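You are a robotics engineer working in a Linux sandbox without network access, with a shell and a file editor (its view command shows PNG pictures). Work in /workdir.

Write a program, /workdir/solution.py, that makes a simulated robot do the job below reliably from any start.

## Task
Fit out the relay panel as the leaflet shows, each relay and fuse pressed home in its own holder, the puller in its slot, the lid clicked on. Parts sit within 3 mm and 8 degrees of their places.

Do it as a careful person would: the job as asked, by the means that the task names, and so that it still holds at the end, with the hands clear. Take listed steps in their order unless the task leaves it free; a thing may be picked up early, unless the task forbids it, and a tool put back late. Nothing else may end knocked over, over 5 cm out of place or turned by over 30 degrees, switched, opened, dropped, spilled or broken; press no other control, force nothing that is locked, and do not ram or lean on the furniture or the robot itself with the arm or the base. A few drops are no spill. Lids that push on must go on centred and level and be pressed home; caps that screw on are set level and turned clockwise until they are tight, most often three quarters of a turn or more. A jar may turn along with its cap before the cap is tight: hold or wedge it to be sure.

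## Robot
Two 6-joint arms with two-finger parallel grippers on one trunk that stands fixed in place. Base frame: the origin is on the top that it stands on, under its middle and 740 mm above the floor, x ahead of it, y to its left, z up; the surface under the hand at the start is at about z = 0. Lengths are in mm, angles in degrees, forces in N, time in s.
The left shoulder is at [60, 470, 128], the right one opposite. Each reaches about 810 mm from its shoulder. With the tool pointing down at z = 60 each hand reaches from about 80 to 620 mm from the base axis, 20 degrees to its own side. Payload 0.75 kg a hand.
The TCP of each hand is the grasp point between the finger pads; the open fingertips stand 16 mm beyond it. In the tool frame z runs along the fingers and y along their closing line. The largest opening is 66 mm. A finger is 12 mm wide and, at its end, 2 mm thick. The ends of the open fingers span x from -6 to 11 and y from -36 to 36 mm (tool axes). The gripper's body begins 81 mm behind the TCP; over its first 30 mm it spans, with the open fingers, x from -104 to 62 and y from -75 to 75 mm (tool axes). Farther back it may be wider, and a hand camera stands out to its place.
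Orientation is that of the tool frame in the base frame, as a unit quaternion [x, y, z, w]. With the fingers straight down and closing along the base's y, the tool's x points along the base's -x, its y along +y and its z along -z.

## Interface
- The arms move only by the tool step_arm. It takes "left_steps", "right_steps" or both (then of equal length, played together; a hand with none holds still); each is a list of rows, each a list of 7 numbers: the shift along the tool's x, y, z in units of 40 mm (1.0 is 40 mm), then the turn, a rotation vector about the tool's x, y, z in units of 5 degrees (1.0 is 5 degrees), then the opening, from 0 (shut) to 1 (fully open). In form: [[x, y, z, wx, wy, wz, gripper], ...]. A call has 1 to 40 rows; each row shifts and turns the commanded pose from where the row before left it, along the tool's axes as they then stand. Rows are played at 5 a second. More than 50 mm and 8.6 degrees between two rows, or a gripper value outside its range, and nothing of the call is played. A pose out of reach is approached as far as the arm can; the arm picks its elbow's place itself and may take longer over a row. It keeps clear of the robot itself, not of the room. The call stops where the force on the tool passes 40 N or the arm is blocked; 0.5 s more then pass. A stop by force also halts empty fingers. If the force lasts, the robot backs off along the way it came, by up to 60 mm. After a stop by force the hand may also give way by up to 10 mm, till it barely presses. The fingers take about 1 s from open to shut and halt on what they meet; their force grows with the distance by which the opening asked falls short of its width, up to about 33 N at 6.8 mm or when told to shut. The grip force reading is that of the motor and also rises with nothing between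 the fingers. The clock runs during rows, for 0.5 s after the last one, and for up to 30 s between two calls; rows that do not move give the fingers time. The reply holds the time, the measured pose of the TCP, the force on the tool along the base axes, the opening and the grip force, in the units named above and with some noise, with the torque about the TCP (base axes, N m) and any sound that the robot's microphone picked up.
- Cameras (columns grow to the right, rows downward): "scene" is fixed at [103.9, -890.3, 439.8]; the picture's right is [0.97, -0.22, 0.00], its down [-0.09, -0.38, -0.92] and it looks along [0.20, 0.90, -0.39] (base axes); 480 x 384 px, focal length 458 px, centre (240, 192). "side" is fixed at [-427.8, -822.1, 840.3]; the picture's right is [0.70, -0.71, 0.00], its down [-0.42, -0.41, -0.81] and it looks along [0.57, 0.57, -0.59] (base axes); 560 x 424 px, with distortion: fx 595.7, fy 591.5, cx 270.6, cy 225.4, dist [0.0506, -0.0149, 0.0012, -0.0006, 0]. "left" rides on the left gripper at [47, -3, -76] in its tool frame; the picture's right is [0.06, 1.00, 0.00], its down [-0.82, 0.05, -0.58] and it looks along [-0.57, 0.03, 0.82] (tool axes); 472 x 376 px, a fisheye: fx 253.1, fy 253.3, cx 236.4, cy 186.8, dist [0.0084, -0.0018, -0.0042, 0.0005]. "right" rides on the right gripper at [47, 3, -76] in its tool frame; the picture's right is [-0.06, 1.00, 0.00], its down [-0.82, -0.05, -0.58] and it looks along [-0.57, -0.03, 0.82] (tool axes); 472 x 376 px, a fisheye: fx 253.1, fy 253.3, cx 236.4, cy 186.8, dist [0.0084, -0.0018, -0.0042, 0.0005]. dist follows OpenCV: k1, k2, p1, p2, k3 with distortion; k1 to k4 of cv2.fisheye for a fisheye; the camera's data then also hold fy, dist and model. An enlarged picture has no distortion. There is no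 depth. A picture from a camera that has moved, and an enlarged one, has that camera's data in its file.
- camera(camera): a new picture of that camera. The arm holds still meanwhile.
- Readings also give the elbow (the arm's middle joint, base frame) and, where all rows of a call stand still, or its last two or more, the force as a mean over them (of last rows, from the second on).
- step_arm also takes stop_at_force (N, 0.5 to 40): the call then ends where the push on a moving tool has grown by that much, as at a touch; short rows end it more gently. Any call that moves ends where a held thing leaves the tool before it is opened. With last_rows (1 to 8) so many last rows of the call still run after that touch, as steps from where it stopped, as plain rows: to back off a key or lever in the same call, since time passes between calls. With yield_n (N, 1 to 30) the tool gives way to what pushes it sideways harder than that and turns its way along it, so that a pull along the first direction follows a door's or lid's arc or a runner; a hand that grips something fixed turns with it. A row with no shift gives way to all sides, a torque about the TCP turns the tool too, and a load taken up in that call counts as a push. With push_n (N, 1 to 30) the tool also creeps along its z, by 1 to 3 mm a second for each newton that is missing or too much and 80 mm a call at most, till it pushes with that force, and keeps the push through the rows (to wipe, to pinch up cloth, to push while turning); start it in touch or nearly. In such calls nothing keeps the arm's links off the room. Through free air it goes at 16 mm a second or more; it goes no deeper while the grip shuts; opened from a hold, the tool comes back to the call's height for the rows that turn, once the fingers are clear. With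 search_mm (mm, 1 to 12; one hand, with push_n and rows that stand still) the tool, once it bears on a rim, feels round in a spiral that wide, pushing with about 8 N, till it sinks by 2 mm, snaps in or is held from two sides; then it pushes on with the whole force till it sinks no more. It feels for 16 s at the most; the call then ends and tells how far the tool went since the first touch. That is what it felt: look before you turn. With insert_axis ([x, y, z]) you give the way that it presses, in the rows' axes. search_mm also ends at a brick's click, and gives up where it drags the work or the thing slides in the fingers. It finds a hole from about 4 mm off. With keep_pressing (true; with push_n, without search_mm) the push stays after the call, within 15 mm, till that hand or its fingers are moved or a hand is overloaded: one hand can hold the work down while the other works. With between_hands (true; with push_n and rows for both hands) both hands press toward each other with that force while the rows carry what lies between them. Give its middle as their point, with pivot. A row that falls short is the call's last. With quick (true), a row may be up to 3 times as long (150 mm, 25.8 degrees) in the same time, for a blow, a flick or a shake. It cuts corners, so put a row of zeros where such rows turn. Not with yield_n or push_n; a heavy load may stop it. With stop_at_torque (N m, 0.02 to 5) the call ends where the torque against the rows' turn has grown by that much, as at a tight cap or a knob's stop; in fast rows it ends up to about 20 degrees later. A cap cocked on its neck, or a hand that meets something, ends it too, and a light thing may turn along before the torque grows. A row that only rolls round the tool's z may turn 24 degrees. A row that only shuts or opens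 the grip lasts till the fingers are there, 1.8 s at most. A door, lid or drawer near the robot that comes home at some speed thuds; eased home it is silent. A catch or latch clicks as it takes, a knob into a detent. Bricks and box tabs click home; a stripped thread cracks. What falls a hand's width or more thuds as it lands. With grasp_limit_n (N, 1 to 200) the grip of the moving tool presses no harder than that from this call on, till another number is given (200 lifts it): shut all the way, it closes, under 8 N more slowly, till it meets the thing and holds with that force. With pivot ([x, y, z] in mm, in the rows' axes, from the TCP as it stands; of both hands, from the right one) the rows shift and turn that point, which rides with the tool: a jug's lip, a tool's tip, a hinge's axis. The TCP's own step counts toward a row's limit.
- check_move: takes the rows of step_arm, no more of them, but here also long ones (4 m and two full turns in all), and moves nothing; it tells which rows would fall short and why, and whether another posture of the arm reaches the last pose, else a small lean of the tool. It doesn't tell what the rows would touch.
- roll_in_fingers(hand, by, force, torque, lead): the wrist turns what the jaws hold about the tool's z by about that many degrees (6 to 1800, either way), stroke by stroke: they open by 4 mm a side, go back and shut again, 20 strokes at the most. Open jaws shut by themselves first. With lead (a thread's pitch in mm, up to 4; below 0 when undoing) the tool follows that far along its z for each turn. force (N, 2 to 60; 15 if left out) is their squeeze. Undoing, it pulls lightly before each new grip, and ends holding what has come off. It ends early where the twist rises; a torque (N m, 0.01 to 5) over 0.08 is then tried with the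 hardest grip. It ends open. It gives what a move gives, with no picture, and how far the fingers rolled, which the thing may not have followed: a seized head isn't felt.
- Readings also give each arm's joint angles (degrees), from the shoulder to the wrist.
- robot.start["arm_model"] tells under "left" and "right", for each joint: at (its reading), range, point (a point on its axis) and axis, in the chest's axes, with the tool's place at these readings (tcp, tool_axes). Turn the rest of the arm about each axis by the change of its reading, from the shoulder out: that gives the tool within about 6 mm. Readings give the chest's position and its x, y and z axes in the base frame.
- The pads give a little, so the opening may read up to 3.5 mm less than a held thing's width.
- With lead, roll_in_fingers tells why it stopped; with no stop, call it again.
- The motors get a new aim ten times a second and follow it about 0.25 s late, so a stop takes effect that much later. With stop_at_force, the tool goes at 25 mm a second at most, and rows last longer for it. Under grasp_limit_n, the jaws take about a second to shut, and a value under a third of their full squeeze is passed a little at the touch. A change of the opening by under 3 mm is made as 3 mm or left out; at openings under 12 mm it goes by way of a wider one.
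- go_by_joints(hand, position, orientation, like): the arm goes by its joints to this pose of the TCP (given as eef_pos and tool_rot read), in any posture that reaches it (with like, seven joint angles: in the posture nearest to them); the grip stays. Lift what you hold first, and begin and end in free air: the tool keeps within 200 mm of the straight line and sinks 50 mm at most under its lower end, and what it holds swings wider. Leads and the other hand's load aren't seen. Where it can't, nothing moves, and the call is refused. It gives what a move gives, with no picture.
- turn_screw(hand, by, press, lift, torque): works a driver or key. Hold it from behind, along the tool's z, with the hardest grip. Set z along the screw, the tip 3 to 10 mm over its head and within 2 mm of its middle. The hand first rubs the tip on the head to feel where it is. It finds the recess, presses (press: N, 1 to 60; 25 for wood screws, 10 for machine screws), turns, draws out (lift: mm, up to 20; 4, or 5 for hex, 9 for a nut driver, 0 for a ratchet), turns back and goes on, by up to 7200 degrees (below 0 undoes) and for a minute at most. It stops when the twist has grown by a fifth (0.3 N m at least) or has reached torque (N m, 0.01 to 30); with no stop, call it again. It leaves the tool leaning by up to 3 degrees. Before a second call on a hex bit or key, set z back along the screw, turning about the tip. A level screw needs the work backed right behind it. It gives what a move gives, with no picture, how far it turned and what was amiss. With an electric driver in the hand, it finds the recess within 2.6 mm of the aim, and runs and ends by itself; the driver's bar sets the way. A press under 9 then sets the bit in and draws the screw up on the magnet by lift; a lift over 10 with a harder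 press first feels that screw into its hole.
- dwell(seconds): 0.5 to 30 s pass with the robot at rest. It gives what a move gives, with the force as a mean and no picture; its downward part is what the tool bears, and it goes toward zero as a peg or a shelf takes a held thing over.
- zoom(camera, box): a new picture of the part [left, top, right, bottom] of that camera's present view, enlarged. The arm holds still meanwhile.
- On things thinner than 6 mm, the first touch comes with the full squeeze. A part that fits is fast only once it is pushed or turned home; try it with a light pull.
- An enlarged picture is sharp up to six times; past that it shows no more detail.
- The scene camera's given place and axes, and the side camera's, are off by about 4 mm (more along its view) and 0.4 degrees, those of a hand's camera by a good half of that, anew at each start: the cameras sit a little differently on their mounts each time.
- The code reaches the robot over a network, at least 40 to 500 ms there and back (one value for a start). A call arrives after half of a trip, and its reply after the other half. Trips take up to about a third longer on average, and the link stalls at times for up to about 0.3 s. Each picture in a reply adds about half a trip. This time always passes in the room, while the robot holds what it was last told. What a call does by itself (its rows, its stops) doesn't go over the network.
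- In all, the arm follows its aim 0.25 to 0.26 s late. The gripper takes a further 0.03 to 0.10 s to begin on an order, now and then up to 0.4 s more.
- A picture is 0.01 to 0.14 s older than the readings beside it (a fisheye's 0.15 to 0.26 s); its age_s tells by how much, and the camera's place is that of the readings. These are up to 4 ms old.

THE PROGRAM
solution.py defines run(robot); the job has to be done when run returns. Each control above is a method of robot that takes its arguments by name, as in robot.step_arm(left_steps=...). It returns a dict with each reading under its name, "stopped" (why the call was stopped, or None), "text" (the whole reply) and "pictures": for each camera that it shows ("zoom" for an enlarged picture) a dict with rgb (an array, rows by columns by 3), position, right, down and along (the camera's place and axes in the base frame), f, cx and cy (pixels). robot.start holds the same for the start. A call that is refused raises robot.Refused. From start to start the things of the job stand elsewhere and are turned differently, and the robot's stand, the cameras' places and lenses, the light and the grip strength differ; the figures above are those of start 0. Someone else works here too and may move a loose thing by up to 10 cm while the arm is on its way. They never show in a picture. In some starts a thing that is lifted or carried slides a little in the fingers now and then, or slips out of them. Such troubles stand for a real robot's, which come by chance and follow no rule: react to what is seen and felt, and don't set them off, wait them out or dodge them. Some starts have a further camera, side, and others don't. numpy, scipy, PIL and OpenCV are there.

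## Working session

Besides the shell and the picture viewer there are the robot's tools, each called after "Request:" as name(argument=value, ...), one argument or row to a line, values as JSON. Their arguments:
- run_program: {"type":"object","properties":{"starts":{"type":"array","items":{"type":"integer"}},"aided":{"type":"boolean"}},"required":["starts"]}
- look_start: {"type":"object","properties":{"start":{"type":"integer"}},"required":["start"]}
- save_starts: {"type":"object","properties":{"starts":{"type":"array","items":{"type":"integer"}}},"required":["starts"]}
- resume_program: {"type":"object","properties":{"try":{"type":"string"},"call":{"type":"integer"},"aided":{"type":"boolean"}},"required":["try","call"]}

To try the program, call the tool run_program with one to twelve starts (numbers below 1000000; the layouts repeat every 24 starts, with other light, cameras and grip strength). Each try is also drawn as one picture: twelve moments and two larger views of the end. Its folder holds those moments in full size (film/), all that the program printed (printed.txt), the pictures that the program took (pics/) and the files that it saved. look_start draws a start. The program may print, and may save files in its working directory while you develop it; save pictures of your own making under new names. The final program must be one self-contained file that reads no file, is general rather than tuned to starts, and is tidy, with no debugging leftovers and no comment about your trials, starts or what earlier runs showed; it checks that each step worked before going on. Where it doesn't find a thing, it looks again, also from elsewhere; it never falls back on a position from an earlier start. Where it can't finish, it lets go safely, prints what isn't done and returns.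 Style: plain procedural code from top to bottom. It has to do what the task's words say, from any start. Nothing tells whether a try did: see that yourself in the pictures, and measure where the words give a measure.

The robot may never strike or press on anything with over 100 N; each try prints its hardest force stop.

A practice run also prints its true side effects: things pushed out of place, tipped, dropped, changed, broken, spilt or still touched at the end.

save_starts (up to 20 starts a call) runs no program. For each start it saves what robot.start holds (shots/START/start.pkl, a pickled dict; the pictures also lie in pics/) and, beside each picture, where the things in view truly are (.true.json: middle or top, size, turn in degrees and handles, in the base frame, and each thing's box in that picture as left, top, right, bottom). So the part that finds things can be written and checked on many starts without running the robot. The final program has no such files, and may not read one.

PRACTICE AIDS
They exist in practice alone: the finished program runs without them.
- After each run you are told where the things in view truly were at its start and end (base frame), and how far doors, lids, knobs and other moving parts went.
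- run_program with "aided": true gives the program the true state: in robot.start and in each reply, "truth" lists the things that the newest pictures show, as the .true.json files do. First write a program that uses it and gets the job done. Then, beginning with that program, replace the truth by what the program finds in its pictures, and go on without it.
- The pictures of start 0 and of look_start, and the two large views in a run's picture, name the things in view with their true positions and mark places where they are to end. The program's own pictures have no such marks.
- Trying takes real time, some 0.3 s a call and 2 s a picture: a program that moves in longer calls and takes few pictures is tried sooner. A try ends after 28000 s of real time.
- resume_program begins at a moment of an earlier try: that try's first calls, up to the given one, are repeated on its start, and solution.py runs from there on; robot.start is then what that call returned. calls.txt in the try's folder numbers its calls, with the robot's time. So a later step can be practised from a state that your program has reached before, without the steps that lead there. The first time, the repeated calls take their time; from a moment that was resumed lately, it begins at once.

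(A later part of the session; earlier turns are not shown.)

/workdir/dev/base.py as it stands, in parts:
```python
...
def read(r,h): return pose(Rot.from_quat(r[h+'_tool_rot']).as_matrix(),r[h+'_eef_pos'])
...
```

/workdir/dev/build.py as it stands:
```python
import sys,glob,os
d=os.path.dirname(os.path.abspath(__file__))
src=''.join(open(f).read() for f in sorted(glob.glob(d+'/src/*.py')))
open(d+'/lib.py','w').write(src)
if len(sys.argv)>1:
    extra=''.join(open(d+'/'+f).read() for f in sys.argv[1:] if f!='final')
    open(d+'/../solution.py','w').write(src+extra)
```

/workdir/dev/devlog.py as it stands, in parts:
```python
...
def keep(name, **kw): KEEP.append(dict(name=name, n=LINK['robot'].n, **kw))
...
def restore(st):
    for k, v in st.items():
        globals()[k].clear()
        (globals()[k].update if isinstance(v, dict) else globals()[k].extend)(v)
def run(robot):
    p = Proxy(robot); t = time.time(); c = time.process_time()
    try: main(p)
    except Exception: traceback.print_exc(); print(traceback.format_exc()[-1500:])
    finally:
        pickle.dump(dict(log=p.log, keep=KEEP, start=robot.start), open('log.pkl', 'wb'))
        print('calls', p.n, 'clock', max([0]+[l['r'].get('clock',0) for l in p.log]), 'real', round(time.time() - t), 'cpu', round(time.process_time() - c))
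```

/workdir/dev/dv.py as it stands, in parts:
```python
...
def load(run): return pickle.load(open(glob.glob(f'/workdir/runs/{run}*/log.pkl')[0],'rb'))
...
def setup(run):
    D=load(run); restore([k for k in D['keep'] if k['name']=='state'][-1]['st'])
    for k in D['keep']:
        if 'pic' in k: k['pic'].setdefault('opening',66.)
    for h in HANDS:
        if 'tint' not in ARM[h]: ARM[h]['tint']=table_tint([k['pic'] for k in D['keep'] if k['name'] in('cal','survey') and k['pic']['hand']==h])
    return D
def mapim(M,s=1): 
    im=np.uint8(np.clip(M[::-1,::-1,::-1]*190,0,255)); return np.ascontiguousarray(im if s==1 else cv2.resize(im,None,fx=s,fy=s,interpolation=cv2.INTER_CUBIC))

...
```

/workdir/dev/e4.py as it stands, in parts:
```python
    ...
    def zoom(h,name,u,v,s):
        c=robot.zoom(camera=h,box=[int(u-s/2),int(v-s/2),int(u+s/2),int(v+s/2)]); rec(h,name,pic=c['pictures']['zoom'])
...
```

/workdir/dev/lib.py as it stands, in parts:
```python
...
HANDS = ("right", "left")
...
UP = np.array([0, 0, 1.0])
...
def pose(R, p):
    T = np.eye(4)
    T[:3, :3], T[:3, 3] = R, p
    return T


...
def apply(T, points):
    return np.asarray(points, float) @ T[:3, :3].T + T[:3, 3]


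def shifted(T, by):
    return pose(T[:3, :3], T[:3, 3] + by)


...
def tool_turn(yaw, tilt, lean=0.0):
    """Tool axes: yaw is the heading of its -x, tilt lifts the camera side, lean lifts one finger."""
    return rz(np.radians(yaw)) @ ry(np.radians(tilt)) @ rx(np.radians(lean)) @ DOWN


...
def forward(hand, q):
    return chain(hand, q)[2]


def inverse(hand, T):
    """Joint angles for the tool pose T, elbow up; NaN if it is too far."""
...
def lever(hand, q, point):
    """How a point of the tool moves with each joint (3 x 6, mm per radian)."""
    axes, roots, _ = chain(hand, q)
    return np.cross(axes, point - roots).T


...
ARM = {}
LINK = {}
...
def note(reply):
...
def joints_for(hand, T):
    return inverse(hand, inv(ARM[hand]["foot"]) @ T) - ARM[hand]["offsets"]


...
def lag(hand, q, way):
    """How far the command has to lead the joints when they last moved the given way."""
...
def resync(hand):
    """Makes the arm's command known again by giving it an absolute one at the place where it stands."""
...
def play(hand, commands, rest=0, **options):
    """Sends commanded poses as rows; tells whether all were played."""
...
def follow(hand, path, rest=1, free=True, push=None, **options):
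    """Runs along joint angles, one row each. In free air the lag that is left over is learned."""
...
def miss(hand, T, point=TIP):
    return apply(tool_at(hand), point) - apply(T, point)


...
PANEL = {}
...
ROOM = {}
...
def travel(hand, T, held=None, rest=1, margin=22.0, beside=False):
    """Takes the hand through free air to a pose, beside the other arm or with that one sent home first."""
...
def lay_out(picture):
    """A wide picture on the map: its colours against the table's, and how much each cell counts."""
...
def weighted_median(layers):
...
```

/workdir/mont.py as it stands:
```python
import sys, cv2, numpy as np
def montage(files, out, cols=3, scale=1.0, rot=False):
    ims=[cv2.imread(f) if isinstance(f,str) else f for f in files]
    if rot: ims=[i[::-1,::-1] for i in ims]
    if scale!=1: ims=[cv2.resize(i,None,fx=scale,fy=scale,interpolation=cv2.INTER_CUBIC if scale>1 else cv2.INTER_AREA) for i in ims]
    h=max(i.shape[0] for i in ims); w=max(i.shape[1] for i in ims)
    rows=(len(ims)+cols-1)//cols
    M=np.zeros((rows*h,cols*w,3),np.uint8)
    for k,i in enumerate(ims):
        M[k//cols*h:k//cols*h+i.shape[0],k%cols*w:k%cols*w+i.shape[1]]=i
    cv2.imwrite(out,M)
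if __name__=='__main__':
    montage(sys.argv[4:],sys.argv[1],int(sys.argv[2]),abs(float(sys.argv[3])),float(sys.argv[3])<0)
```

```bash
cd /workdir/dev; for f in e7.py e8.py e9.py; do echo "## $f"; cat $f; done; ls ../runs; for r in 013 014 015 016; do echo "# $r"; head -c 1500 ../runs/${r}_start0/printed.txt; done
```

```text
## e7.py
def tip_error(hand,T,point=TIP): return apply(tool_at(hand),point)-apply(T,point)
def settle(hand,T,tol=.35,tries=6,point=TIP):
    E=[]
    for _ in range(tries):
        e=tip_error(hand,T,point); E.append(e)
        if np.hypot(*e[:2])<tol and abs(e[2])<3*tol: break
        follow(hand,[joints_for(hand,T)],rest=1)
    print('  settle',len(E),E[0],E[-1]); keep('settle',E=E)
def look(hand,kind,col,c):
    rays=[];views=[]
    for k in range(2):
        ray=go_to_view(hand,c,205,rays,25*k); rays.append(ray); views.append(prepared(photo(hand,c,90),col))
    T,J,gap=locate(views,kind,c); m=middle_of(kind,T); edge=abs(T[2,0])>.7
    T=lying(kind,m[0],m[1],0,np.degrees(np.arctan2(T[1,2],T[0,2])),edge)
    T=fit_part(views,kind,T,(1.5,1),(T,[3,.3,3,.1,5,.1] if not edge else [.3,3,3,5,.1,.1]))
    keep('look',pics=[v['picture'] for v in views],T=T,kind=kind,col=col); print('look',kind,middle_of(kind,T),heading(T),edge,J,gap)
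    return T
def heading(T): return np.degrees(np.arctan2(T[1,2],T[0,2]))
def spy(name,c=None):
    p=photo('left',c+UP*15,90) if c is not None else photo('left'); keep(name,pic=p,spy=1)
def spy_at(c):
    q=joints_for('left',viewing(c,tool_turn(-90,-22),310,(-.64,0,.77))); assert within_limits(q),np.degrees(q)
    follow('left',joint_path('left',ARM['left']['q'],q),rest=2)
def grip(hand,w):
    set_grip(hand,w,rest=1); return ARM[hand]['width']
def pick(hand,kind,P,R,G,zp):
    w,t,body=KINDS[kind]['body']
    T=pose(R,apply(P,[0,0,zp])-R@G)
    low=apply(T,[[8.2,0,16],[-1.8,0,16]])[:,2].min()
    T=shifted(T,UP*max(0,.3-low))
    grip(hand,w+10); ok=travel0(hand,shifted(T,UP*(t+25))); go_line(hand,shifted(T,UP*(t+4)),8); settle(hand,shifted(T,UP*(t+4)),.7)
    keep('prepick',pic=photo(hand))
    go_line(hand,T,5); e=tip_error(hand,T); f=ARM[hand]['force']
    wd=grip(hand,0); H=inv(tool_at(hand))@P
    print('pick',ok,e,f,'width',wd,tip_error(hand,T)); 
    go_line(hand,shifted(T,UP*30),10,rest=2)
    return H
def travel0(hand,T):
    q=joints_for(hand,T)
    if not within_limits(q): print('LIMIT',np.degrees(q)); raise RuntimeError
    a=ARM[hand]['q']; A=tool_at(hand); z=max(150,A[2,3]); 
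    r=[joints_for(hand,shifted(X,UP*max(0,140-X[2,3]))) for X in (A,T)]+[q]
    return follow(hand,[x for u,v in zip([a]+r,r) for x in joint_path(hand,u,v)])
def in_hand(hand,kind,col,H):
    p=photo(hand,middle_of(kind,tool_at(hand)@H),60); v=prepared(p,col); T=tool_at(hand)@H
    F=fit_part([v],kind,T,(3,2,1,1),(T,[2,2,1,6,2,2])); N=inv(tool_at(hand))@F
    keep('inhand',pic=p,T=F,T0=T,kind=kind,col=col); print('in hand',twist_of(inv(H)@N),judge([v],kind,F)); return N
def do(name,index,c,yaw,theta,off=(0,0,0),flip=False):
    hand='right'; kind=HOLDERS[index][1]; col=name.split()[-2]; c=np.array(c)+[7.8,0,0]; w,t,body=KINDS[kind]['body']
    grip(hand,66); P=look(hand,kind,col,c); edge=abs(P[2,0])>.7
    S=lying(kind,170,-200,0,-40,edge)
    best=None
    for y in (0,180):
        q1=joints_for(hand,pose(tool_turn(heading(P)+y,0),middle_of(kind,P))); q2=joints_for(hand,pose(tool_turn(heading(S)+y,0),middle_of(kind,S)))
        cost=max(abs(q1[5]),abs(q2[5]))
        if best is None or cost<best[0]: best=(cost,y)
    H=pick(hand,kind,P,tool_turn(heading(P)+best[1],0),np.array([3.2,0,11]),body/2)
    T=S@inv(H); travel0(hand,shifted(T,UP*12)); go_line(hand,shifted(T,UP*-.5),4); print('put',tip_error(hand,T),ARM[hand]['force']); S=tool_at(hand)@H; grip(hand,w+10); go_line(hand,shifted(T,UP*40))
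    print('staged',middle_of(kind,S),heading(S)); P=look(hand,kind,col,middle_of(kind,S))
    H=pick(hand,kind,P,tool_turn(heading(P)+180,-theta),np.array([3.2,0,12.5]),{'mini':7.5,'maxi':14.5,'micro':17,'cube':17}[kind])
    H=in_hand(hand,kind,col,H)
    G=[PANEL['pose']@pose(rz(np.radians(a)),[*HOLDERS[index][2],0]) for a in ((90,270) if kind in('cube','maxi') else (0,180))]
    G=max(G,key=lambda g:-(g@inv(H))[:2,2]@[.5,-1]); G=shifted(G,np.array(off,float))
    L=KINDS[kind]['blades'][3]; tip=apply(H,[0,0,-L]); T=G@inv(H)
    travel0(hand,shifted(T,UP*(L+30))); go_line(hand,shifted(T,UP*(L+7)),6); settle(hand,shifted(T,UP*(L+7)),point=tip)
    spy_at(G[:3,3]); p=photo(hand); C=sight_panel(p); keep('hover',pic=p)
    if C is not None: print('panel says',apply(PANEL['pose']@C@inv(camera_of(p))@tool_at(hand),tip)-apply(tool_at(hand),tip))
    H=in_hand(hand,kind,col,H); tip=apply(H,[0,0,-L]); T=G@inv(H); spy('s',G[:3,3])
    for h in list(np.arange(L+4,4.9,-3))+[2.5]:
        go_line(hand,shifted(T,UP*h),3,free=h>L); print('  h',round(h,1),tip_error(hand,T,tip),ARM[hand]['force'],LINK['heard'])
        if h>L: settle(hand,shifted(T,UP*h),point=tip)
    spy('s',G[:3,3]); in_hand(hand,kind,col,H)
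    grip(hand,w+7); go_line(hand,shifted(T,UP*45)); spy('s',G[:3,3]); grip(hand,0)
    R=tool_turn(-90,20 if kind=='cube' else 0); T=pose(R,G[:3,3]+UP*body-R@[-1.8 if kind=='cube' else 3.2,0,16]); go_line(hand,shifted(T,UP*30)); go_line(hand,shifted(T,UP*10),8); settle(hand,shifted(T,UP*10),.7)
    go_line(hand,shifted(T,UP*2),3,free=False); q=joints_for(hand,T)
    for F in (0,5,10,15,20,25,30):
        dq=lever(hand,q,T[:3,3]).T@(-UP*F)/1000/STIFFNESS
        follow(hand,[q],rest=2,free=False,push=dq); print('  F',F,tip_error(hand,T),ARM[hand]['force'],LINK['heard'],[l for l in LINK['robot'].last['text'].split('\n') if 'sound' in l or 'click' in l])
        if LINK['heard']: break
    LINK['heard']=0; spy('s',G[:3,3]); go_line(hand,shifted(T,UP*35)); spy('s',G[:3,3])
    follow('left',joint_path('left',ARM['left']['q'],home_joints('left')))
def main(robot):
    LINK.update(robot=robot,heard=0); restore(pickle.load(open('/workdir/dev/st.pkl','rb'))[0]); note(robot.start)
    for h in HANDS: resync(h); ARM[h]['tint']=np.array([1.12,.99,.88])
    for h in HANDS: ARM[h]['tint']=table_tint([photo(h)])
    do('black relay',0,(113,-308,14),0,52)
    do('small red fuse',10,(172,-122,3),0,52)
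    do('large orange fuse',6,(163,-374,4),0,52)
    keep('state',st=state())
## e8.py
def main(robot):
    LINK.update(robot=robot,heard=0); restore(pickle.load(open('/workdir/dev/st.pkl','rb'))[0]); note(robot.start)
    for h in HANDS: resync(h)
    hand='right'; P=PANEL['pose']; del ROOM['all']
    for z in (140,50):
        T=pose(tool_turn(-90,38),apply(P,[-39,0,z])); travel(hand,T,rest=2,margin=5); C=ARM[hand]['command']; dn=C[:3,:3].T@-UP
        row=lambda v,w=(0,0,0):[*(np.array(v)/40).tolist(),*(np.array(w)/5).tolist(),1.]
        Z=[row([0,0,0])]; O=np.zeros(3)
        def run(name,rows,n=9):
            X=[]
            for k in range(n):
                r=note(robot.step_arm(right_steps=rows+Z)); X.append(np.r_[r['right_eef_pos'],turn_of(read_pose(r,hand)@inv(T))])
            X=np.array(X[1:]); print(z,name,X.std(0),np.diff(X,axis=0).std(0)[:3]/1.41); keep(name,X=X)
        down=[row(dn*6),row(dn*3),row(dn*3)]
        run('updown',[row(-dn*12)]+down)
        run('side',[row(-dn*12),row([0,4,0]),row([0,-4,0])]+down)
        run('rot.1',[row(-dn*12),row(O,[.1,0,0]),row(O,[-.1,0,0])]+down)
        run('rot1',[row(-dn*12),row(O,[1,0,0]),row(O,[-1,0,0])]+down)
        run('roll1',[row(-dn*12),row(O,[0,0,1]),row(O,[0,0,-1])]+down)
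        run('late',[row(-dn*12),row(O,[0,.3,0])]+down+[row(O,[0,-.3,0])])
        run('endside',[row(-dn*12),row([0,2,0])]+down+[row([0,-2,0])])
        run('updown',[row(-dn*12)]+down)
## e9.py
def tip_error(hand,T,point=TIP): return apply(tool_at(hand),point)-apply(T,point)
def settle(hand,T,tol=.6,tries=3,point=TIP):
    E=[]
    for _ in range(tries):
        e=tip_error(hand,T,point); E.append(e)
        if np.hypot(*e[:2])<tol and abs(e[2])<3*tol: break
        follow(hand,[joints_for(hand,T)],rest=1)
    keep('settle',E=E)
def look(hand,kind,col,c):
    rays=[];views=[]
    for k in range(2):
        ray=go_to_view(hand,c,205,rays,25*k); rays.append(ray); views.append(prepared(photo(hand,c,90),col))
    T,J,gap=locate(views,kind,c); m=middle_of(kind,T); edge=abs(T[2,0])>.7
    T=lying(kind,m[0],m[1],0,np.degrees(np.arctan2(T[1,2],T[0,2])),edge)
    T=fit_part(views,kind,T,(1.5,1),(T,[3,.3,3,.1,5,.1] if not edge else [.3,3,3,5,.1,.1]))
    keep('look',pics=[v['picture'] for v in views],T=T,kind=kind,col=col)
    return T
def heading(T): return np.degrees(np.arctan2(T[1,2],T[0,2]))
def spy(name,c=None):
    p=photo('left',c+UP*15,90) if c is not None else photo('left'); keep(name,pic=p,spy=1)
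def spy_at(c):
    q=joints_for('left',viewing(c,tool_turn(-90,-22),310,(-.64,0,.77))); assert within_limits(q),np.degrees(q)
    follow('left',joint_path('left',ARM['left']['q'],q),rest=2)
def grip(hand,w):
    set_grip(hand,w,rest=1); return ARM[hand]['width']
def pick(hand,kind,P,R,G,zp):
    w,t,body=KINDS[kind]['body']
    T=pose(R,apply(P,[0,0,zp])-R@G)
    low=apply(T,[[8.2,0,16],[-1.8,0,16]])[:,2].min()
    T=shifted(T,UP*max(0,.3-low))
    grip(hand,w+10); ok=travel0(hand,shifted(T,UP*(t+25))); go_line(hand,shifted(T,UP*(t+4)),8); settle(hand,shifted(T,UP*(t+4)),.7)
    keep('prepick',pic=photo(hand))
    go_line(hand,T,5); e=tip_error(hand,T); f=ARM[hand]['force']
    wd=grip(hand,0); H=inv(tool_at(hand))@P; H[1,3]=0.7
    go_line(hand,shifted(T,UP*30),10,rest=2)
    return H
def travel0(hand,T):
    q=joints_for(hand,T)
    if not within_limits(q): print('LIMIT',np.degrees(q)); raise RuntimeError
    a=ARM[hand]['q']; A=tool_at(hand); z=max(150,A[2,3]); 
    r=[joints_for(hand,shifted(X,UP*max(0,140-X[2,3]))) for X in (A,T)]+[q]
    return follow(hand,[x for u,v in zip([a]+r,r) for x in joint_path(hand,u,v)])
def in_hand(hand,kind,col,H):
    p=photo(hand,middle_of(kind,tool_at(hand)@H),60); v=prepared(p,col); T=tool_at(hand)@H
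    F=fit_part([v],kind,T,(3,2,1,1),(T,[2,2,1,6,2,2])); N=inv(tool_at(hand))@F
    keep('inhand',pic=p,T=F,T0=T,kind=kind,col=col); print('in hand',twist_of(inv(H)@N),judge([v],kind,F)); return N
def do(name,index,c,yaw,theta,off=(0,0,0),force=15):
    hand='right'; kind=HOLDERS[index][1]; col=name.split()[-2]; c=np.array(c)+[7.8,0,0]; w,t,body=KINDS[kind]['body']
    grip(hand,66); P=look(hand,kind,col,c); edge=abs(P[2,0])>.7
    S=lying(kind,170,-200,0,-40,edge)
    best=None
    for y in (0,180):
        q1=joints_for(hand,pose(tool_turn(heading(P)+y,0),middle_of(kind,P))); q2=joints_for(hand,pose(tool_turn(heading(S)+y,0),middle_of(kind,S)))
        cost=max(abs(q1[5]),abs(q2[5]))
        if best is None or cost<best[0]: best=(cost,y)
    H=pick(hand,kind,P,tool_turn(heading(P)+best[1],0),np.array([3.2,0,11]),body/2)
    T=S@inv(H); travel0(hand,shifted(T,UP*12)); go_line(hand,shifted(T,UP*-.5),4); S=tool_at(hand)@H; grip(hand,w+10); go_line(hand,shifted(T,UP*40))
    P=look(hand,kind,col,middle_of(kind,S))
    H=pick(hand,kind,P,tool_turn(heading(P)+180,-theta),np.array([3.2,0,12.5]),{'mini':7.5,'maxi':14.5,'micro':17,'cube':17}[kind])
    def own(): keep('own',pic=photo(hand,middle_of(kind,tool_at(hand)@H),60),H=H,kind=kind,col=col)
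    robot=LINK['robot']
    own(); note(robot.dwell(seconds=12)); own()
    G=[PANEL['pose']@pose(rz(np.radians(a)),[*HOLDERS[index][2],0]) for a in ((90,270) if kind in('cube','maxi') else (0,180))]
    G=max(G,key=lambda g:-(g@inv(H))[:2,2]@[.5,-1]); G=shifted(G,np.array(off,float))
    L=KINDS[kind]['blades'][3]; tip=apply(H,[0,0,-L]); T=G@inv(H)
    travel0(hand,shifted(T,UP*(L+30))); go_line(hand,shifted(T,UP*(L+7)),6); settle(hand,shifted(T,UP*(L+7)),point=tip)
    spy_at(G[:3,3]); own(); spy('s',G[:3,3])
    go_line(hand,shifted(T,UP*(L+2)),3,free=False)
    print(name,tip_error(hand,T,tip))
    for k in range(3):
        t0=robot.last['clock']
        r=note(robot.step_arm(right_steps=[[0,0,0,0,0,0,0]]*3,push_n=force,search_mm=3,insert_axis=(tool_at(hand)[:3,:3].T@-UP).tolist()))
        print('  ',round(r['clock']-t0,1),tip_error(hand,T,tip),ARM[hand]['force'],r['text'].split('clock')[0][:250].strip(),[l for l in r['text'].split('\n')[2:] if 'sound' in l or 'click' in l])
        own(); spy('s',G[:3,3])
        if tip_error(hand,T,tip)[2]<1.5: break
    up=(tool_at(hand)[:3,:3].T@UP).tolist()
    note(robot.step_arm(right_steps=[[0,0,0,0,0,0,(w+7)/66]]*2)); ARM[hand]['grip']=(w+7)/66
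    note(robot.step_arm(right_steps=[[*[.4*u for u in up],0,0,0,(w+7)/66]]*3)); resync(hand); spy('s',G[:3,3])
    follow('left',joint_path('left',ARM['left']['q'],home_joints('left')))
def main(robot):
    LINK.update(robot=robot,heard=0); restore(pickle.load(open('/workdir/dev/st.pkl','rb'))[0]); note(robot.start)
    for h in HANDS: resync(h)
    for h in HANDS: ARM[h]['tint']=table_tint([photo(h)])
    do('small red fuse',13,(172,-122,3),0,52,(1,1,0))
    do('large red fuse',7,(375,-227,4),0,52,(1,1,0))
    do('black relay',0,(113,-308,14),0,52)
    keep('state',st=state())
002_start1
003_start0
004_start0
005_start0
005_start8
006_start0
007_start0
008_start0
009_start0
010_start0
011_start0
012_start0
012_start1
012_start2
012_start3
012_start4
012_start5
012_start6
012_start7
012_start8
012_start9
013_start0
014_start0
015_start0
016_start0
017_start0
018_start0
019_start0
020_start0
021_start0
# 013
look cube [ 121.55 -312.61   13.78] -86.93492007116244 True [0.77 0.27 0.42 0.73] 0.11411106879571342
  settle 6 [0.47 0.74 0.15] [2.25 1.55 0.66]
pick True [0.08 1.36 0.28] [-0.3 -0.3  2.4] width 26.9 [-0.03  1.03 -0.24]
put [-0.77 -0.81 -0.42] [-0.2 -2.6  6.4]
staged [ 169.28 -200.77   13.57] -39.75397502848168
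look cube [ 170.24 -199.99   13.76] -39.586592119944804 True [0.83 0.37 0.52 0.88] 0.19153880145806812
  settle 1 [-0.46 -0.18 -0.21] [-0.46 -0.18 -0.21]
pick True [0.43 0.15 0.25] [0.9 0.6 1.5] width 26.9 [0.13 0.48 0.06]
in hand [ 0.22  0.7  -0.53 -0.6  -0.46 -0.17] [0.66 0.   0.   0.6 ]
  settle 4 [-0.36 -0.65  0.4 ] [ 0.15  0.06 -0.29]
in hand [ 0.37 -0.13  0.29 -0.32 -0.6   0.26] [0.69 0.   0.   0.42]
  h 14.2 [ 7.57 -6.35  9.49] [ 3.9  0.1 -2.1] 0
  settle 6 [ 7.57 -6.35 -4.71] [ 8.71 -4.85 -2.44]
  h 11.2 [ 8.25 -4.21 11.93] [ -2.2 -15.3  -2.7] 0
  settle 6 [ 8.25 -4.21  0.73] [ 7.93 -4.76 -0.21]
  h 8.2 [ 8.51 -4.2  11.05] [ -2.6 -14.7  -0.9] 0
  h 5.2 [ 8.31 -3.32 10.78] [ -3.7 -17.6   2.1] 0
  h 2.5 [ 7.67 -3.55 10.82] [ 0.  -9.7 -8.9] 0
in hand [ 0.06 -0.15  0.14 -0.41 -0.06  0.22] [0.65 0.   0.   0.46]
Traceback (most recent call last):
  File "solution.py", line 964, in run
    try: main(p)
         ~~~~^^^
  File "solution.py", line 1056, in main
    do('black relay',0,(113,-308,14),0,52)
    ~~^^^^^^^^^^^^^^^^^^^^^^^^^^^^^^^^^^^^
  File "solution.py", line 1044, in do
    R=tool_turn(-90,0); T=pose(R,G[:3,3]+UP*body-R@[3.2,0,16]); go_line(hand,shifted(# 014
look cube [ 121.66 -312.73   13.71] -86.77312008184197 True [0.81 0.27 0.44 0.74] 0.12911823812367196
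  settle 6 [0.87 1.01 0.29] [0.24 1.54 0.91]
pick True [-1.29  1.35  0.27] [1.3 0.4 2.9] width 26.9 [-1.41  1.08 -0.16]
put [-0.    0.37 -0.48] [0.8 1.  3.6]
staged [ 170.   -199.64   13.51] -40.06213886274344
look cube [ 169.79 -199.84   13.74] -40.036421283868194 True [0.82 0.34 0.52 0.88] 0.17449052520554642
  settle 6 [-0.66  0.53  0.26] [-0.5   0.96  0.89]
pick True [ 0.77 -0.14 -0.03] [1.7 1.1 1.5] width 26.9 [ 0.78  0.07 -0.13]
in hand [ 0.24  0.45 -0.84 -0.99 -0.71  0.17] [0.65 0.   0.   0.6 ]
  settle 6 [ 0.76  0.57 -0.52] [ 0.74 -1.52 -1.57]
in hand [-1.94 -0.04 -0.2  -0.11  2.58  0.31] [0.67 0.   0.   0.69]
  h 14.2 [ 0.75 -0.24 15.08] [-2.3 -3.7 -1.1] 0
  settle 6 [ 0.75 -0.24  0.88] [-0.8   0.43  0.7 ]
  h 11.2 [-0.5  -0.99 11.07] [0.  1.2 1.3] 0
  settle 2 [-0.5  -0.99 -0.13] [-0.03 -0.05 -0.07]
  h 8.2 [1.28 0.73 7.42] [-0.1  0.1  2.1] 0
  h 5.2 [1.53 1.75 7.39] [-0.3 -1.2  4. ] 0
  h 2.5 [1.7  2.29 7.38] [-1.4 -2.   6. ] 0
in hand [-0.09  0.73  0.31  1.57 -0.12  0.97] [0.58 0.   0.   0.36]
  settle 6 [0.95 0.64 1.42] [0.87 1.08 0.16]
  F 0 [-0.5   3.82  9.47] [0.07 1.54 7.85] 0 []
  F 5 [-0.4   2.93  8.97] [ 0.75  1.73 14.9 ] 0 []
  F 10 [-0.31  1.77  8.71] [-0.55  0.16 19.68] 0 []
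  F 15 [-0.37  1.52  8.66] [ 1.43  2.86 25.48] 0 []
  F 20 [-0.37  1.32  8.56] [ 3.76  6.15 30.94] 0 []
  F 25 [-0.44  1.53  8.58] [ 1.72  4.29 35.43] 0 []
  F 30 [-1.71  1.31  8.85# 015
calls 226 clock 521.1 real 424 cpu 4
# 016
small red fuse [ 1.12  0.97 10.61]
   3.7 [0.55 2.93 1.87] [-1.36 -1.37  8.87]  []
Traceback (most recent call last):
  File "solution.py", line 964, in run
    try: main(p)
         ~~~~^^^
  File "solution.py", line 1052, in main
    do('small red fuse',13,(172,-122,3),0,52,(1,1,0))
    ~~^^^^^^^^^^^^^^^^^^^^^^^^^^^^^^^^^^^^^^^^^^^^^^^
  File "solution.py", line 1039, in do
    t0=robot.last['clock']
       ~~~~~~~~~~^^^^^^^^^
KeyError: 'clock'
Traceback (most recent call last):
  File "solution.py", line 964, in run
    try: main(p)
         ~~~~^^^
  File "solution.py", line 1052, in main
    do('small red fuse',13,(172,-122,3),0,52,(1,1,0))
    ~~^^^^^^^^^^^^^^^^^^^^^^^^^^^^^^^^^^^^^^^^^^^^^^^
  File "solution.py", line 1039, in do
    t0=robot.last['clock']
       ~~~~~~~~~~^^^^^^^^^
KeyError: 'clock'

calls 51 clock 344.2 real 168 cpu 1
```

```bash
cd /workdir/dev; cat > e12.py <<'E'
BAND=lambda hand,q: (lag(hand,q,1.0)-lag(hand,q,0.0))
def main(robot):
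    LINK.update(robot=robot,heard=0); restore(pickle.load(open('/workdir/dev/st.pkl','rb'))[0]); note(robot.start)
    for h in HANDS: resync(h)
    hand='right'; P=PANEL['pose']; del ROOM['all']; arm=ARM[hand]; rng=np.random.default_rng(0); tip=np.array([12,0,24.])
    def cart(T,gain,dz,rows=1,rest=0):
        e=miss(hand,T,tip); d=np.r_[-gain*e[:2],-dz]
        play(hand,[shifted(arm['command'],d*(i+1)/rows) for i in range(rows)],rest)
    def joint(T,gain,dz,flip=0.7,thr=.04):
        e=miss(hand,T,tip); d=np.r_[-gain*e[:2],-dz]; q=arm['q']
        J=lever(hand,q,apply(forward(hand,q),tip))[:,:3]; dq=np.r_[np.linalg.solve(J,d),0,0,0]
        turn=(np.sign(dq)!=arm['way'])&(np.abs(dq)>np.radians(thr)*gain)
        dq=np.where(turn,dq+2*flip*BAND(hand,q)*np.sign(dq),np.where(np.sign(dq)==arm['way'],dq,0)); arm['way']=np.where(turn,np.sign(dq),arm['way'])
        play(hand,[forward(hand,inverse(hand,arm['command'])+dq)])
    def wrist(T,gain,dz):
        e=miss(hand,T,tip); d=np.r_[-gain*e[:2],-dz]; q=arm['q']
        J=lever(hand,q,apply(forward(hand,q),tip)); w=np.array([0,1,0.001,10,10,0.]); dq=w*(J.T@np.linalg.solve(J*w@J.T,d))
        play(hand,[forward(hand,inverse(hand,arm['command'])+dq)])
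    S=dict(open=lambda T:cart(T,0,.5),c5=lambda T:cart(T,.5,.5),c10=lambda T:cart(T,1,.5),c5r=lambda T:cart(T,.6,.5,5),c5big=lambda T:cart(T,.6,1.2),j=lambda T:joint(T,.6,.5),w=lambda T:wrist(T,.6,.5))
    for yaw,y in ((-90,0),(-90,-80),(180,0)):
        T=pose(tool_turn(yaw,38) if yaw!=180 else tool_turn(0,-38),apply(P,[-39,y,60])); 
        if not travel(hand,shifted(T,UP*20),rest=2,margin=5): print('no'); continue
        for name,f in S.items():
            X=[]
            for rep in range(3):
                follow(hand,[joints_for(hand,shifted(T,UP*h+np.r_[rng.normal(0,3,2),0]*(h>15))) for h in (20,20,12,8,6)]); E=[miss(hand,T,tip)]; Q=[]
                for k in range(10): f(T); E.append(miss(hand,T,tip)); Q.append(np.r_[arm['q'],inverse(hand,arm['command']),robot.last['clock']])
                X.append(E); keep('q',Q=Q,s=name)
            X=np.array(X); keep('X',X=X,s=name); print(yaw,y,name,'first',np.sqrt((X[:,0,:2]**2).mean(0)),'late',np.sqrt((X[:,5:,:2]**2).mean((0,1))),'step',np.diff(X,axis=1).std((0,1)),'dz',np.diff(X,axis=1)[...,2].mean().round(2))
E
python3 build.py devlog.py e12.py
```

```text
(no output)
```

Request:
resume_program(
  try="012_start0",
  call=136,
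)

```text
start 0: the program ran to its end; ended at 718 s after 466 calls; force stops 0; side effects: none; picture: runs/022_start0/film.png
truly, at the start (base frame, mm): fuse puller middle [253.0, 169.0, 22.0], turned -90.0 degrees; black relay middle [113.0, -308.0, 14.0], turned 94.0 degrees; yellow relay middle [329.0, -166.0, 20.0], turned -77.0 degrees; grey relay middle [150.0, 24.0, 14.0], turned 129.0 degrees; small brown relay middle [443.0, -183.0, 8.0], turned -4.0 degrees; small blue relay middle [378.0, -448.0, 8.0], turned -29.0 degrees; large blue fuse middle [412.0, -346.0, 4.0], turned -99.0 degrees; large orange fuse middle [163.0, -374.0, 4.0], turned -78.0 degrees; large red fuse middle [375.0, -227.0, 4.0], turned 143.0 degrees; large green fuse middle [399.0, -100.0, 4.0], turned -52.0 degrees; small orange fuse middle [279.0, 383.0, 3.0], turned -108.0 degrees; small red fuse middle [122.0, 339.0, 3.0], turned -132.0 degrees; small blue fuse middle [420.0, 13.0, 3.0], turned 62.0 degrees; small yellow fuse middle [107.0, 131.0, 3.0], turned 59.0 degrees; small red fuse middle [172.0, -122.0, 3.0], turned -139.0 degrees; small green fuse middle [454.0, -97.0, 3.0], turned 70.0 degrees
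truly, at the end (base frame, mm): fuse puller middle [253.0, 169.0, 22.0], turned -90.0 degrees; black relay middle [113.0, -308.0, 14.0], turned 94.0 degrees; yellow relay middle [329.0, -166.0, 20.0], turned -77.0 degrees; grey relay middle [150.0, 24.0, 14.0], turned 129.0 degrees; small brown relay middle [443.0, -183.0, 8.0], turned -4.0 degrees; small blue relay middle [378.0, -448.0, 8.0], turned -29.0 degrees; large blue fuse middle [412.0, -346.0, 4.0], turned -99.0 degrees; large orange fuse middle [163.0, -374.0, 4.0], turned -78.0 degrees; large red fuse middle [375.0, -227.0, 4.0], turned 143.0 degrees; large green fuse middle [399.0, -100.0, 4.0], turned -52.0 degrees; small orange fuse middle [279.0, 383.0, 3.0], turned -108.0 degrees; small red fuse middle [122.0, 339.0, 3.0], turned -132.0 degrees; small blue fuse middle [420.0, 13.0, 3.0], turned 62.0 degrees; small yellow fuse middle [107.0, 131.0, 3.0], turned 59.0 degrees; small red fuse middle [172.0, -122.0, 3.0], turned -139.0 degrees; small green fuse middle [454.0, -97.0, 3.0], turned 70.0 degrees
-90 0 open first [0.51 0.69] late [1.11 1.49] step [0.22 0.22 0.46] dz -0.58
-90 0 c5 first [0.63 0.38] late [0.96 0.42] step [0.34 0.28 0.48] dz -0.58
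-90 0 c10 first [1.48 0.23] late [0.95 0.57] step [0.83 0.39 0.97] dz -0.78
-90 0 c5r first [0.7 0.4] late [0.77 0.29] step [0.38 0.3  0.67] dz -0.71
-90 0 c5big first [1.31 1.32] late [0.47 0.54] step [0.54 0.47 0.75] dz -1.26
-90 0 j first [1.81 1.02] late [0.65 0.53] step [0.66 0.49 0.57] dz -0.5
-90 0 w first [1.04 0.33] late [0.52 0.61] step [0.49 0.57 0.85] dz -0.77
-90 -80 open first [0.89 1.34] late [0.93 0.85] step [0.33 0.23 0.4 ] dz -0.49
-90 -80 c5 first [0.06 0.73] late [0.63 0.36] step [0.32 0.27 0.67] dz -0.62
-90 -80 c10 first [0.37 0.94] late [0.5  0.62] step [0.52 0.4  0.69] dz -0.72
-90 -80 c5r first [1.23 0.69] late [0.63 0.38] step [0.57 0.41 0.53] dz -0.75
-90 -80 c5big first [1.11 0.81] late [1.   0.71] step [0.66 0.46 0.52] dz -1.31
-90 -80 j first [1.01 0.75] late [0.67 0.49] step [0.58 0.46 0.53] dz -0.53
-90 -80 w first [0.87 1.28] late [0.76 0.65] step [0.92 0.88 0.87] dz -0.74
no
calls 466 clock 718.2 real 498 cpu 1
```

```bash
cd /workdir/dev; cat > /tmp/p2.py <<'E'
from dv import *
D=load('022')
n=0
for k in D['keep']:
    if k['name']=='q' and k['s'] in('open','c5'):
        n+=1
        if n not in (1,2,4,7): continue
        Q=np.degrees(np.array(k['Q'])); print(k['s'],Q[0,:6].round(0))
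        d=np.diff(Q,axis=0)
        for j in range(6): print(' j',j,'cmd',np.round(d[:,6+j]*100).astype(int),'meas',np.round(d[:,j]*100).astype(int),'lag',np.round((Q[[0,-1],6+j]-Q[[0,-1],j])*100))
E
PYTHONPATH=. python3 /tmp/p2.py
```

```text
Traceback (most recent call last):
  File "/tmp/p2.py", line 1, in <module>
    from dv import *
  File "/workdir/dev/dv.py", line 2, in <module>
    import lib
  File "/workdir/dev/lib.py", line 1, in <module>
    import cv2
ModuleNotFoundError: No module named 'cv2'
```

```bash
cd /workdir/dev; cp /tmp/p2.py p2.py; python3 p2.py
```

```text
open [ 57.  12. 109.  39.  34. 117.]
 j 0 cmd [0 0 0 0 0 0 0 0 0] meas [-3 -3  6  1 -1  2  3 -2  3] lag [6. 1.]
 j 1 cmd [5 5 5 5 5 5 5 5 5] meas [14  7 -1  1 -4 -3 10  3 -2] lag [-49. -32.]
 j 2 cmd [4 4 4 4 4 4 4 4 4] meas [ 8  0  3  8 26 18  7 -1  7] lag [ -5. -45.]
 j 3 cmd [8 8 8 8 8 8 8 9 9] meas [ 47  -3 -20  14  21  13  20  -3   0] lag [24. 11.]
 j 4 cmd [-7 -7 -7 -7 -7 -7 -7 -7 -7] meas [-23  16  -7 -18 -17 -12 -10  10 -10] lag [ 4. 14.]
 j 5 cmd [-10 -10 -10 -10 -10 -10 -10 -10 -10] meas [-49   3  18 -17 -26 -15 -36   3  15] lag [-54. -42.]
open [ 57.  12. 109.  39.  35. 117.]
 j 0 cmd [0 0 0 0 0 0 0 0 0] meas [  3 -11   7  -1   1  -1  -4   1  -1] lag [-11.  -6.]
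 j 1 cmd [5 5 5 5 5 5 5 5 5] meas [ 3 -2  8  1 10  1  5 21  3] lag [-49. -55.]
 j 2 cmd [4 4 4 4 4 4 4 4 4] meas [-7 18  5  4 10  4 11  1  1] lag [ -4. -13.]
 j 3 cmd [8 8 8 8 8 8 8 8 8] meas [-29  44 -10   4  18   4  17  14   2] lag [-41. -30.]
 j 4 cmd [-7 -7 -7 -7 -7 -7 -7 -7 -7] meas [  9 -14 -17  -3 -16  -3 -10  -7   1] lag [-29. -30.]
 j 5 cmd [-10 -10 -10 -10 -10 -10 -10 -10 -10] meas [ 28 -51   7  -6 -21  -6 -22 -16 -12] lag [33. 41.]
c5 [ 57.  12. 109.  38.  34. 118.]
 j 0 cmd [ 7  8  7  9 10 13  8  4  2] meas [ 1  0 -5  5 -4 10 10 -3  5] lag [-15.  32.]
 j 1 cmd [ 6  6  7  8  7  4  2 -1  1] meas [ 5  0  8  2  2 10 12  4 -4] lag [-40. -39.]
 j 2 cmd [ 3  2  1 -1  1  6  8 13 10] meas [11  5 -5  6  4  3 -1 -2 15] lag [-22. -16.]
 j 3 cmd [5 4 4 2 3 2 6 9 9] meas [10  4 -3 -8 15  7  1 17 20] lag [10. -9.]
 j 4 cmd [-10 -11 -10 -10 -11 -14 -12 -11 -10] meas [-18  -4  14 -22 -17 -16 -18  13 -32] lag [-3. -4.]
 j 5 cmd [ -1   0   0   2   3   5  -2  -8 -10] meas [  3  -5  -7   3 -13  -2  19 -13 -22] lag [-12.  12.]
open [ 50.   1. 123.  46.  36. 104.]
 j 0 cmd [0 0 0 0 0 0 0 0 0] meas [  4  -8   0   0 -10   4   0   1   0] lag [-53. -45.]
 j 1 cmd [6 6 6 6 6 6 6 6 6] meas [ 3  4 -1  1  4  4  0 13  8] lag [-36. -21.]
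 j 2 cmd [4 4 4 4 4 4 4 4 4] meas [ 0  1  4 13  2  3  5  3  1] lag [-6.  1.]
 j 3 cmd [10 10 10 10 10 10 10 10 11] meas [-30  23   3   5  34  -5   5  13  10] lag [40. 76.]
 j 4 cmd [-7 -7 -7 -7 -7 -7 -7 -7 -7] meas [-16   6  -2  -1  -3 -16  -3  -9  -6] lag [  0. -13.]
 j 5 cmd [-13 -13 -13 -13 -13 -13 -13 -13 -13] meas [ 22 -24  -3  -8 -38   9  -6 -24 -12] lag [-54. -85.]
```

```bash
cd /workdir; ls /workdir /workdir/runs/003_start0/pics | head -40 | tr '\n' ' '; ls /tmp/*.png | tr '\n' ' '; python3 - <<'E'
import json
t=json.load(open('/workdir/shots/0/pics/000_scene.true.json'))
print(type(t), len(t)); print(json.dumps(t)[:700])
E
```

```text
/workdir: dev mont.py pics runs shots solution.py start0  /workdir/runs/003_start0/pics: 000_left.json 000_left.png 000_right.json 000_right.png 000_scene.json 000_scene.png 000_side.json 000_side.png 001_zoom.json 001_zoom.png 002_zoom.json 002_zoom.png 003_zoom.json 003_zoom.png 004_zoom.json 004_zoom.png 005_zoom.json 005_zoom.png 006_zoom.json 006_zoom.png 007_zoom.json 007_zoom.png 008_zoom.json 008_zoom.png 009_zoom.json 009_zoom.png /tmp/a.png <class 'dict'> 2
{"time_s": 0.0, "things": [{"name": "fuse puller", "centre": [253.0, 169.0, 22.0], "size": [12.0, 8.0, 36.0], "yaw": -90.0, "tilt": 0, "foot_top_z": [4.0, 40.0], "box": [202, 170, 206, 180]}, {"name": "black relay", "centre": [113.0, -308.0, 14.0], "size": [28.0, 28.0, 35.0], "yaw": 94.0, "tilt": 90, "foot_top_z": [0.0, 28.0], "box": [157, 290, 170, 317]}, {"name": "yellow relay", "centre": [329.0, -166.0, 20.0], "size": [28.0, 28.0, 35.0], "yaw": -77.0, "tilt": 90, "foot_top_z": [6.0, 34.0], "box": [262, 229, 282, 250]}, {"name": "grey relay", "centre": [150.0, 24.0, 14.0], "size": [28.0, 28.0, 35.0], "yaw": 129.0, "tilt": 90, "foot_top_z": [0.0, 28.0], "box": [159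, 200, 177, 218]}, {"name"
```

View /workdir/start0/pics/000_side.png

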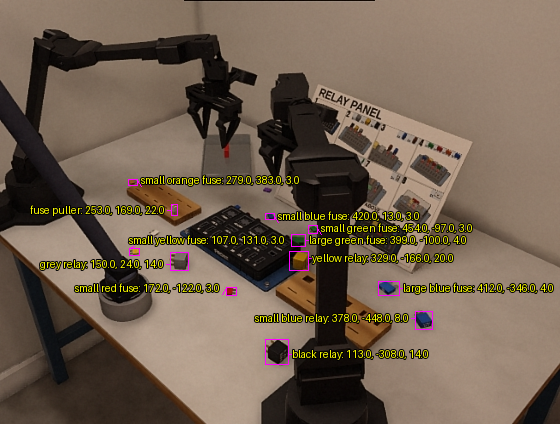

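```bash
cd /workdir; python3 - <<'E'
import glob,cv2,numpy as np
for r in ('003_start0','004_start0','005_start0','006_start0','002_start1'):
    f=sorted(glob.glob(f'runs/{r}/pics/*.png')); print(r,len(f))
f=sorted(glob.glob('runs/003_start0/pics/*zoom.png'))
ims=[cv2.resize(cv2.imread(x),(130,100),interpolation=cv2.INTER_AREA) for x in f[:40]]
ims+=[ims[0]*0]*(-len(ims)%8)
cv2.imwrite('/tmp/a.png',np.vstack([np.hstack(ims[i:i+8]) for i in range(0,len(ims),8)])); print([x[-12:-9] for x in f[:40]])
E
```

```text
003_start0 13
004_start0 13
005_start0 44
006_start0 46
002_start1 4
['001', '002', '003', '004', '005', '006', '007', '008', '009']
```

View /tmp/a.png

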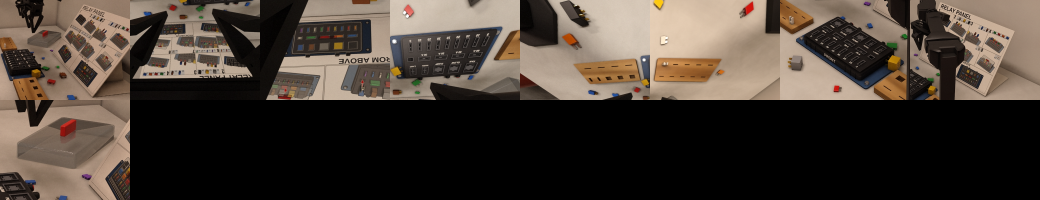

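```bash
cd /workdir; python3 - <<'E'
import glob,cv2,numpy as np
a=cv2.imread('runs/003_start0/pics/002_zoom.png')[::-1,::-1]; b=cv2.imread('runs/003_start0/pics/001_zoom.png'); c=cv2.imread('runs/003_start0/pics/009_zoom.png')
print(a.shape,b.shape,c.shape)
H=520
b=b[:,b.shape[1]//3:]
ims=[cv2.resize(x,(int(x.shape[1]*H/x.shape[0]),H),interpolation=cv2.INTER_AREA) for x in (b,c)]
cv2.imwrite('/tmp/a.png',np.hstack(ims))
E
```

```text
(472, 472, 3) (384, 480, 3) (384, 480, 3)
```

View /tmp/a.png

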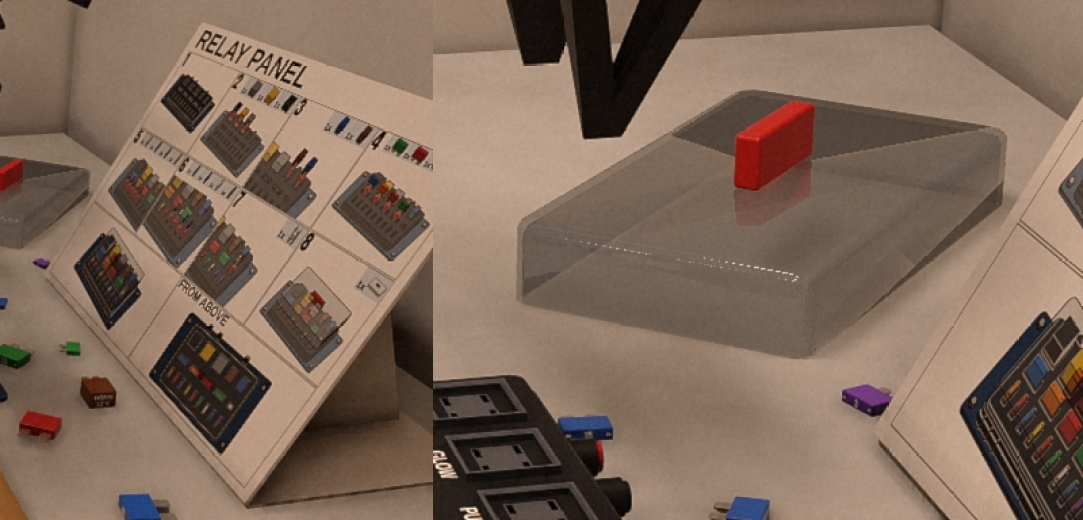

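```bash
cd /workdir/dev; cat > m1.py <<'E'
from dv import *
import sys
out={}
for s in range(10):
    D=setup(f'012_start{s}')
    pics=[k['pic'] for k in D['keep'] if k['name'] in('cal','survey')]
    M,W=weighted_median([lay_out(p) for p in pics]); out[s]=(M,W)
pickle.dump(out,open('maps.pkl','wb'))
cv2.imwrite('/tmp/a.png',np.vstack([np.hstack([mapim(out[s][0])[20:] for s in r]) for r in ((0,1),(2,3),(4,5))]))
E
time python3 m1.py
```

```text
Traceback (most recent call last):
  File "/workdir/dev/m1.py", line 7, in <module>
    M,W=weighted_median([lay_out(p) for p in pics]); out[s]=(M,W)
                         ~~~~~~~^^^
  File "/workdir/dev/lib.py", line 760, in lay_out
    C, ground = camera_of(picture), map_points(4.0)
                ~~~~~~~~~^^^^^^^^^
  File "/workdir/dev/lib.py", line 330, in camera_of
    return tool_at(picture["hand"], picture["q"]) @ ARM[picture["hand"]]["mount"]
           ~~~~~~~^^^^^^^^^^^^^^^^^^^^^^^^^^^^^^^
  File "/workdir/dev/lib.py", line 201, in tool_at
    return ARM[hand]["foot"] @ forward(hand, (ARM[hand]["q"] if q is None else q) + ARM[hand]["offsets"])
           ~~~~~~~~~^^^^^^^^
KeyError: 'foot'

real	0m0.603s
user	0m0.688s
sys	0m0.100s
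```

View /tmp/a.png

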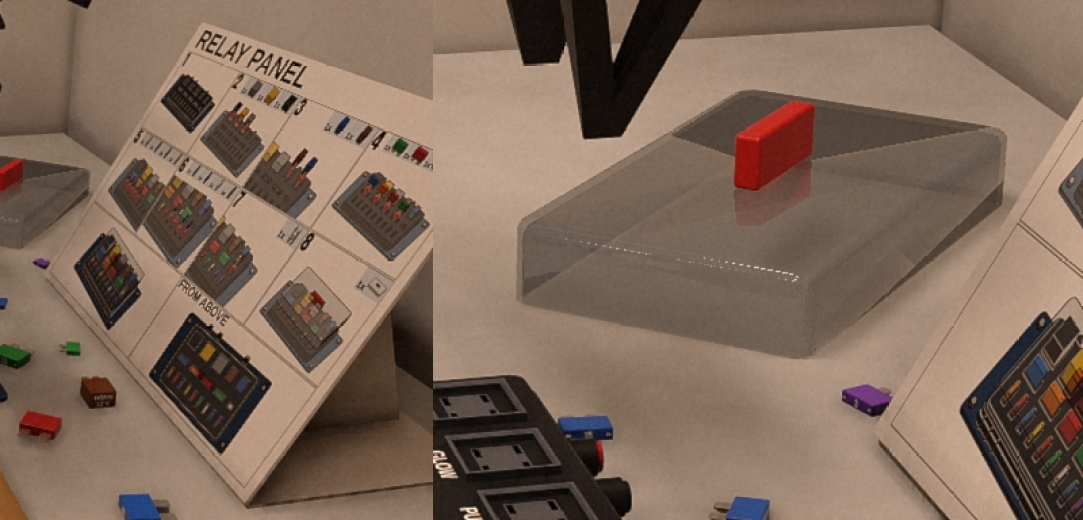

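```bash
cd /workdir/dev; python3 - <<'E'
s=open('dv.py').read()
s=s.replace("D=load(run); restore([k for k in D['keep'] if k['name']=='state'][-1]['st'])","D=load(run); restore(pickle.load(open('/workdir/dev/st.pkl','rb'))[int(run[9:])] if run.startswith('012') else [k for k in D['keep'] if k['name']=='state'][-1]['st'])")
open('dv.py','w').write(s)
E
time python3 m1.py
```

```text
real	0m30.629s
user	0m28.502s
sys	0m2.654s
```

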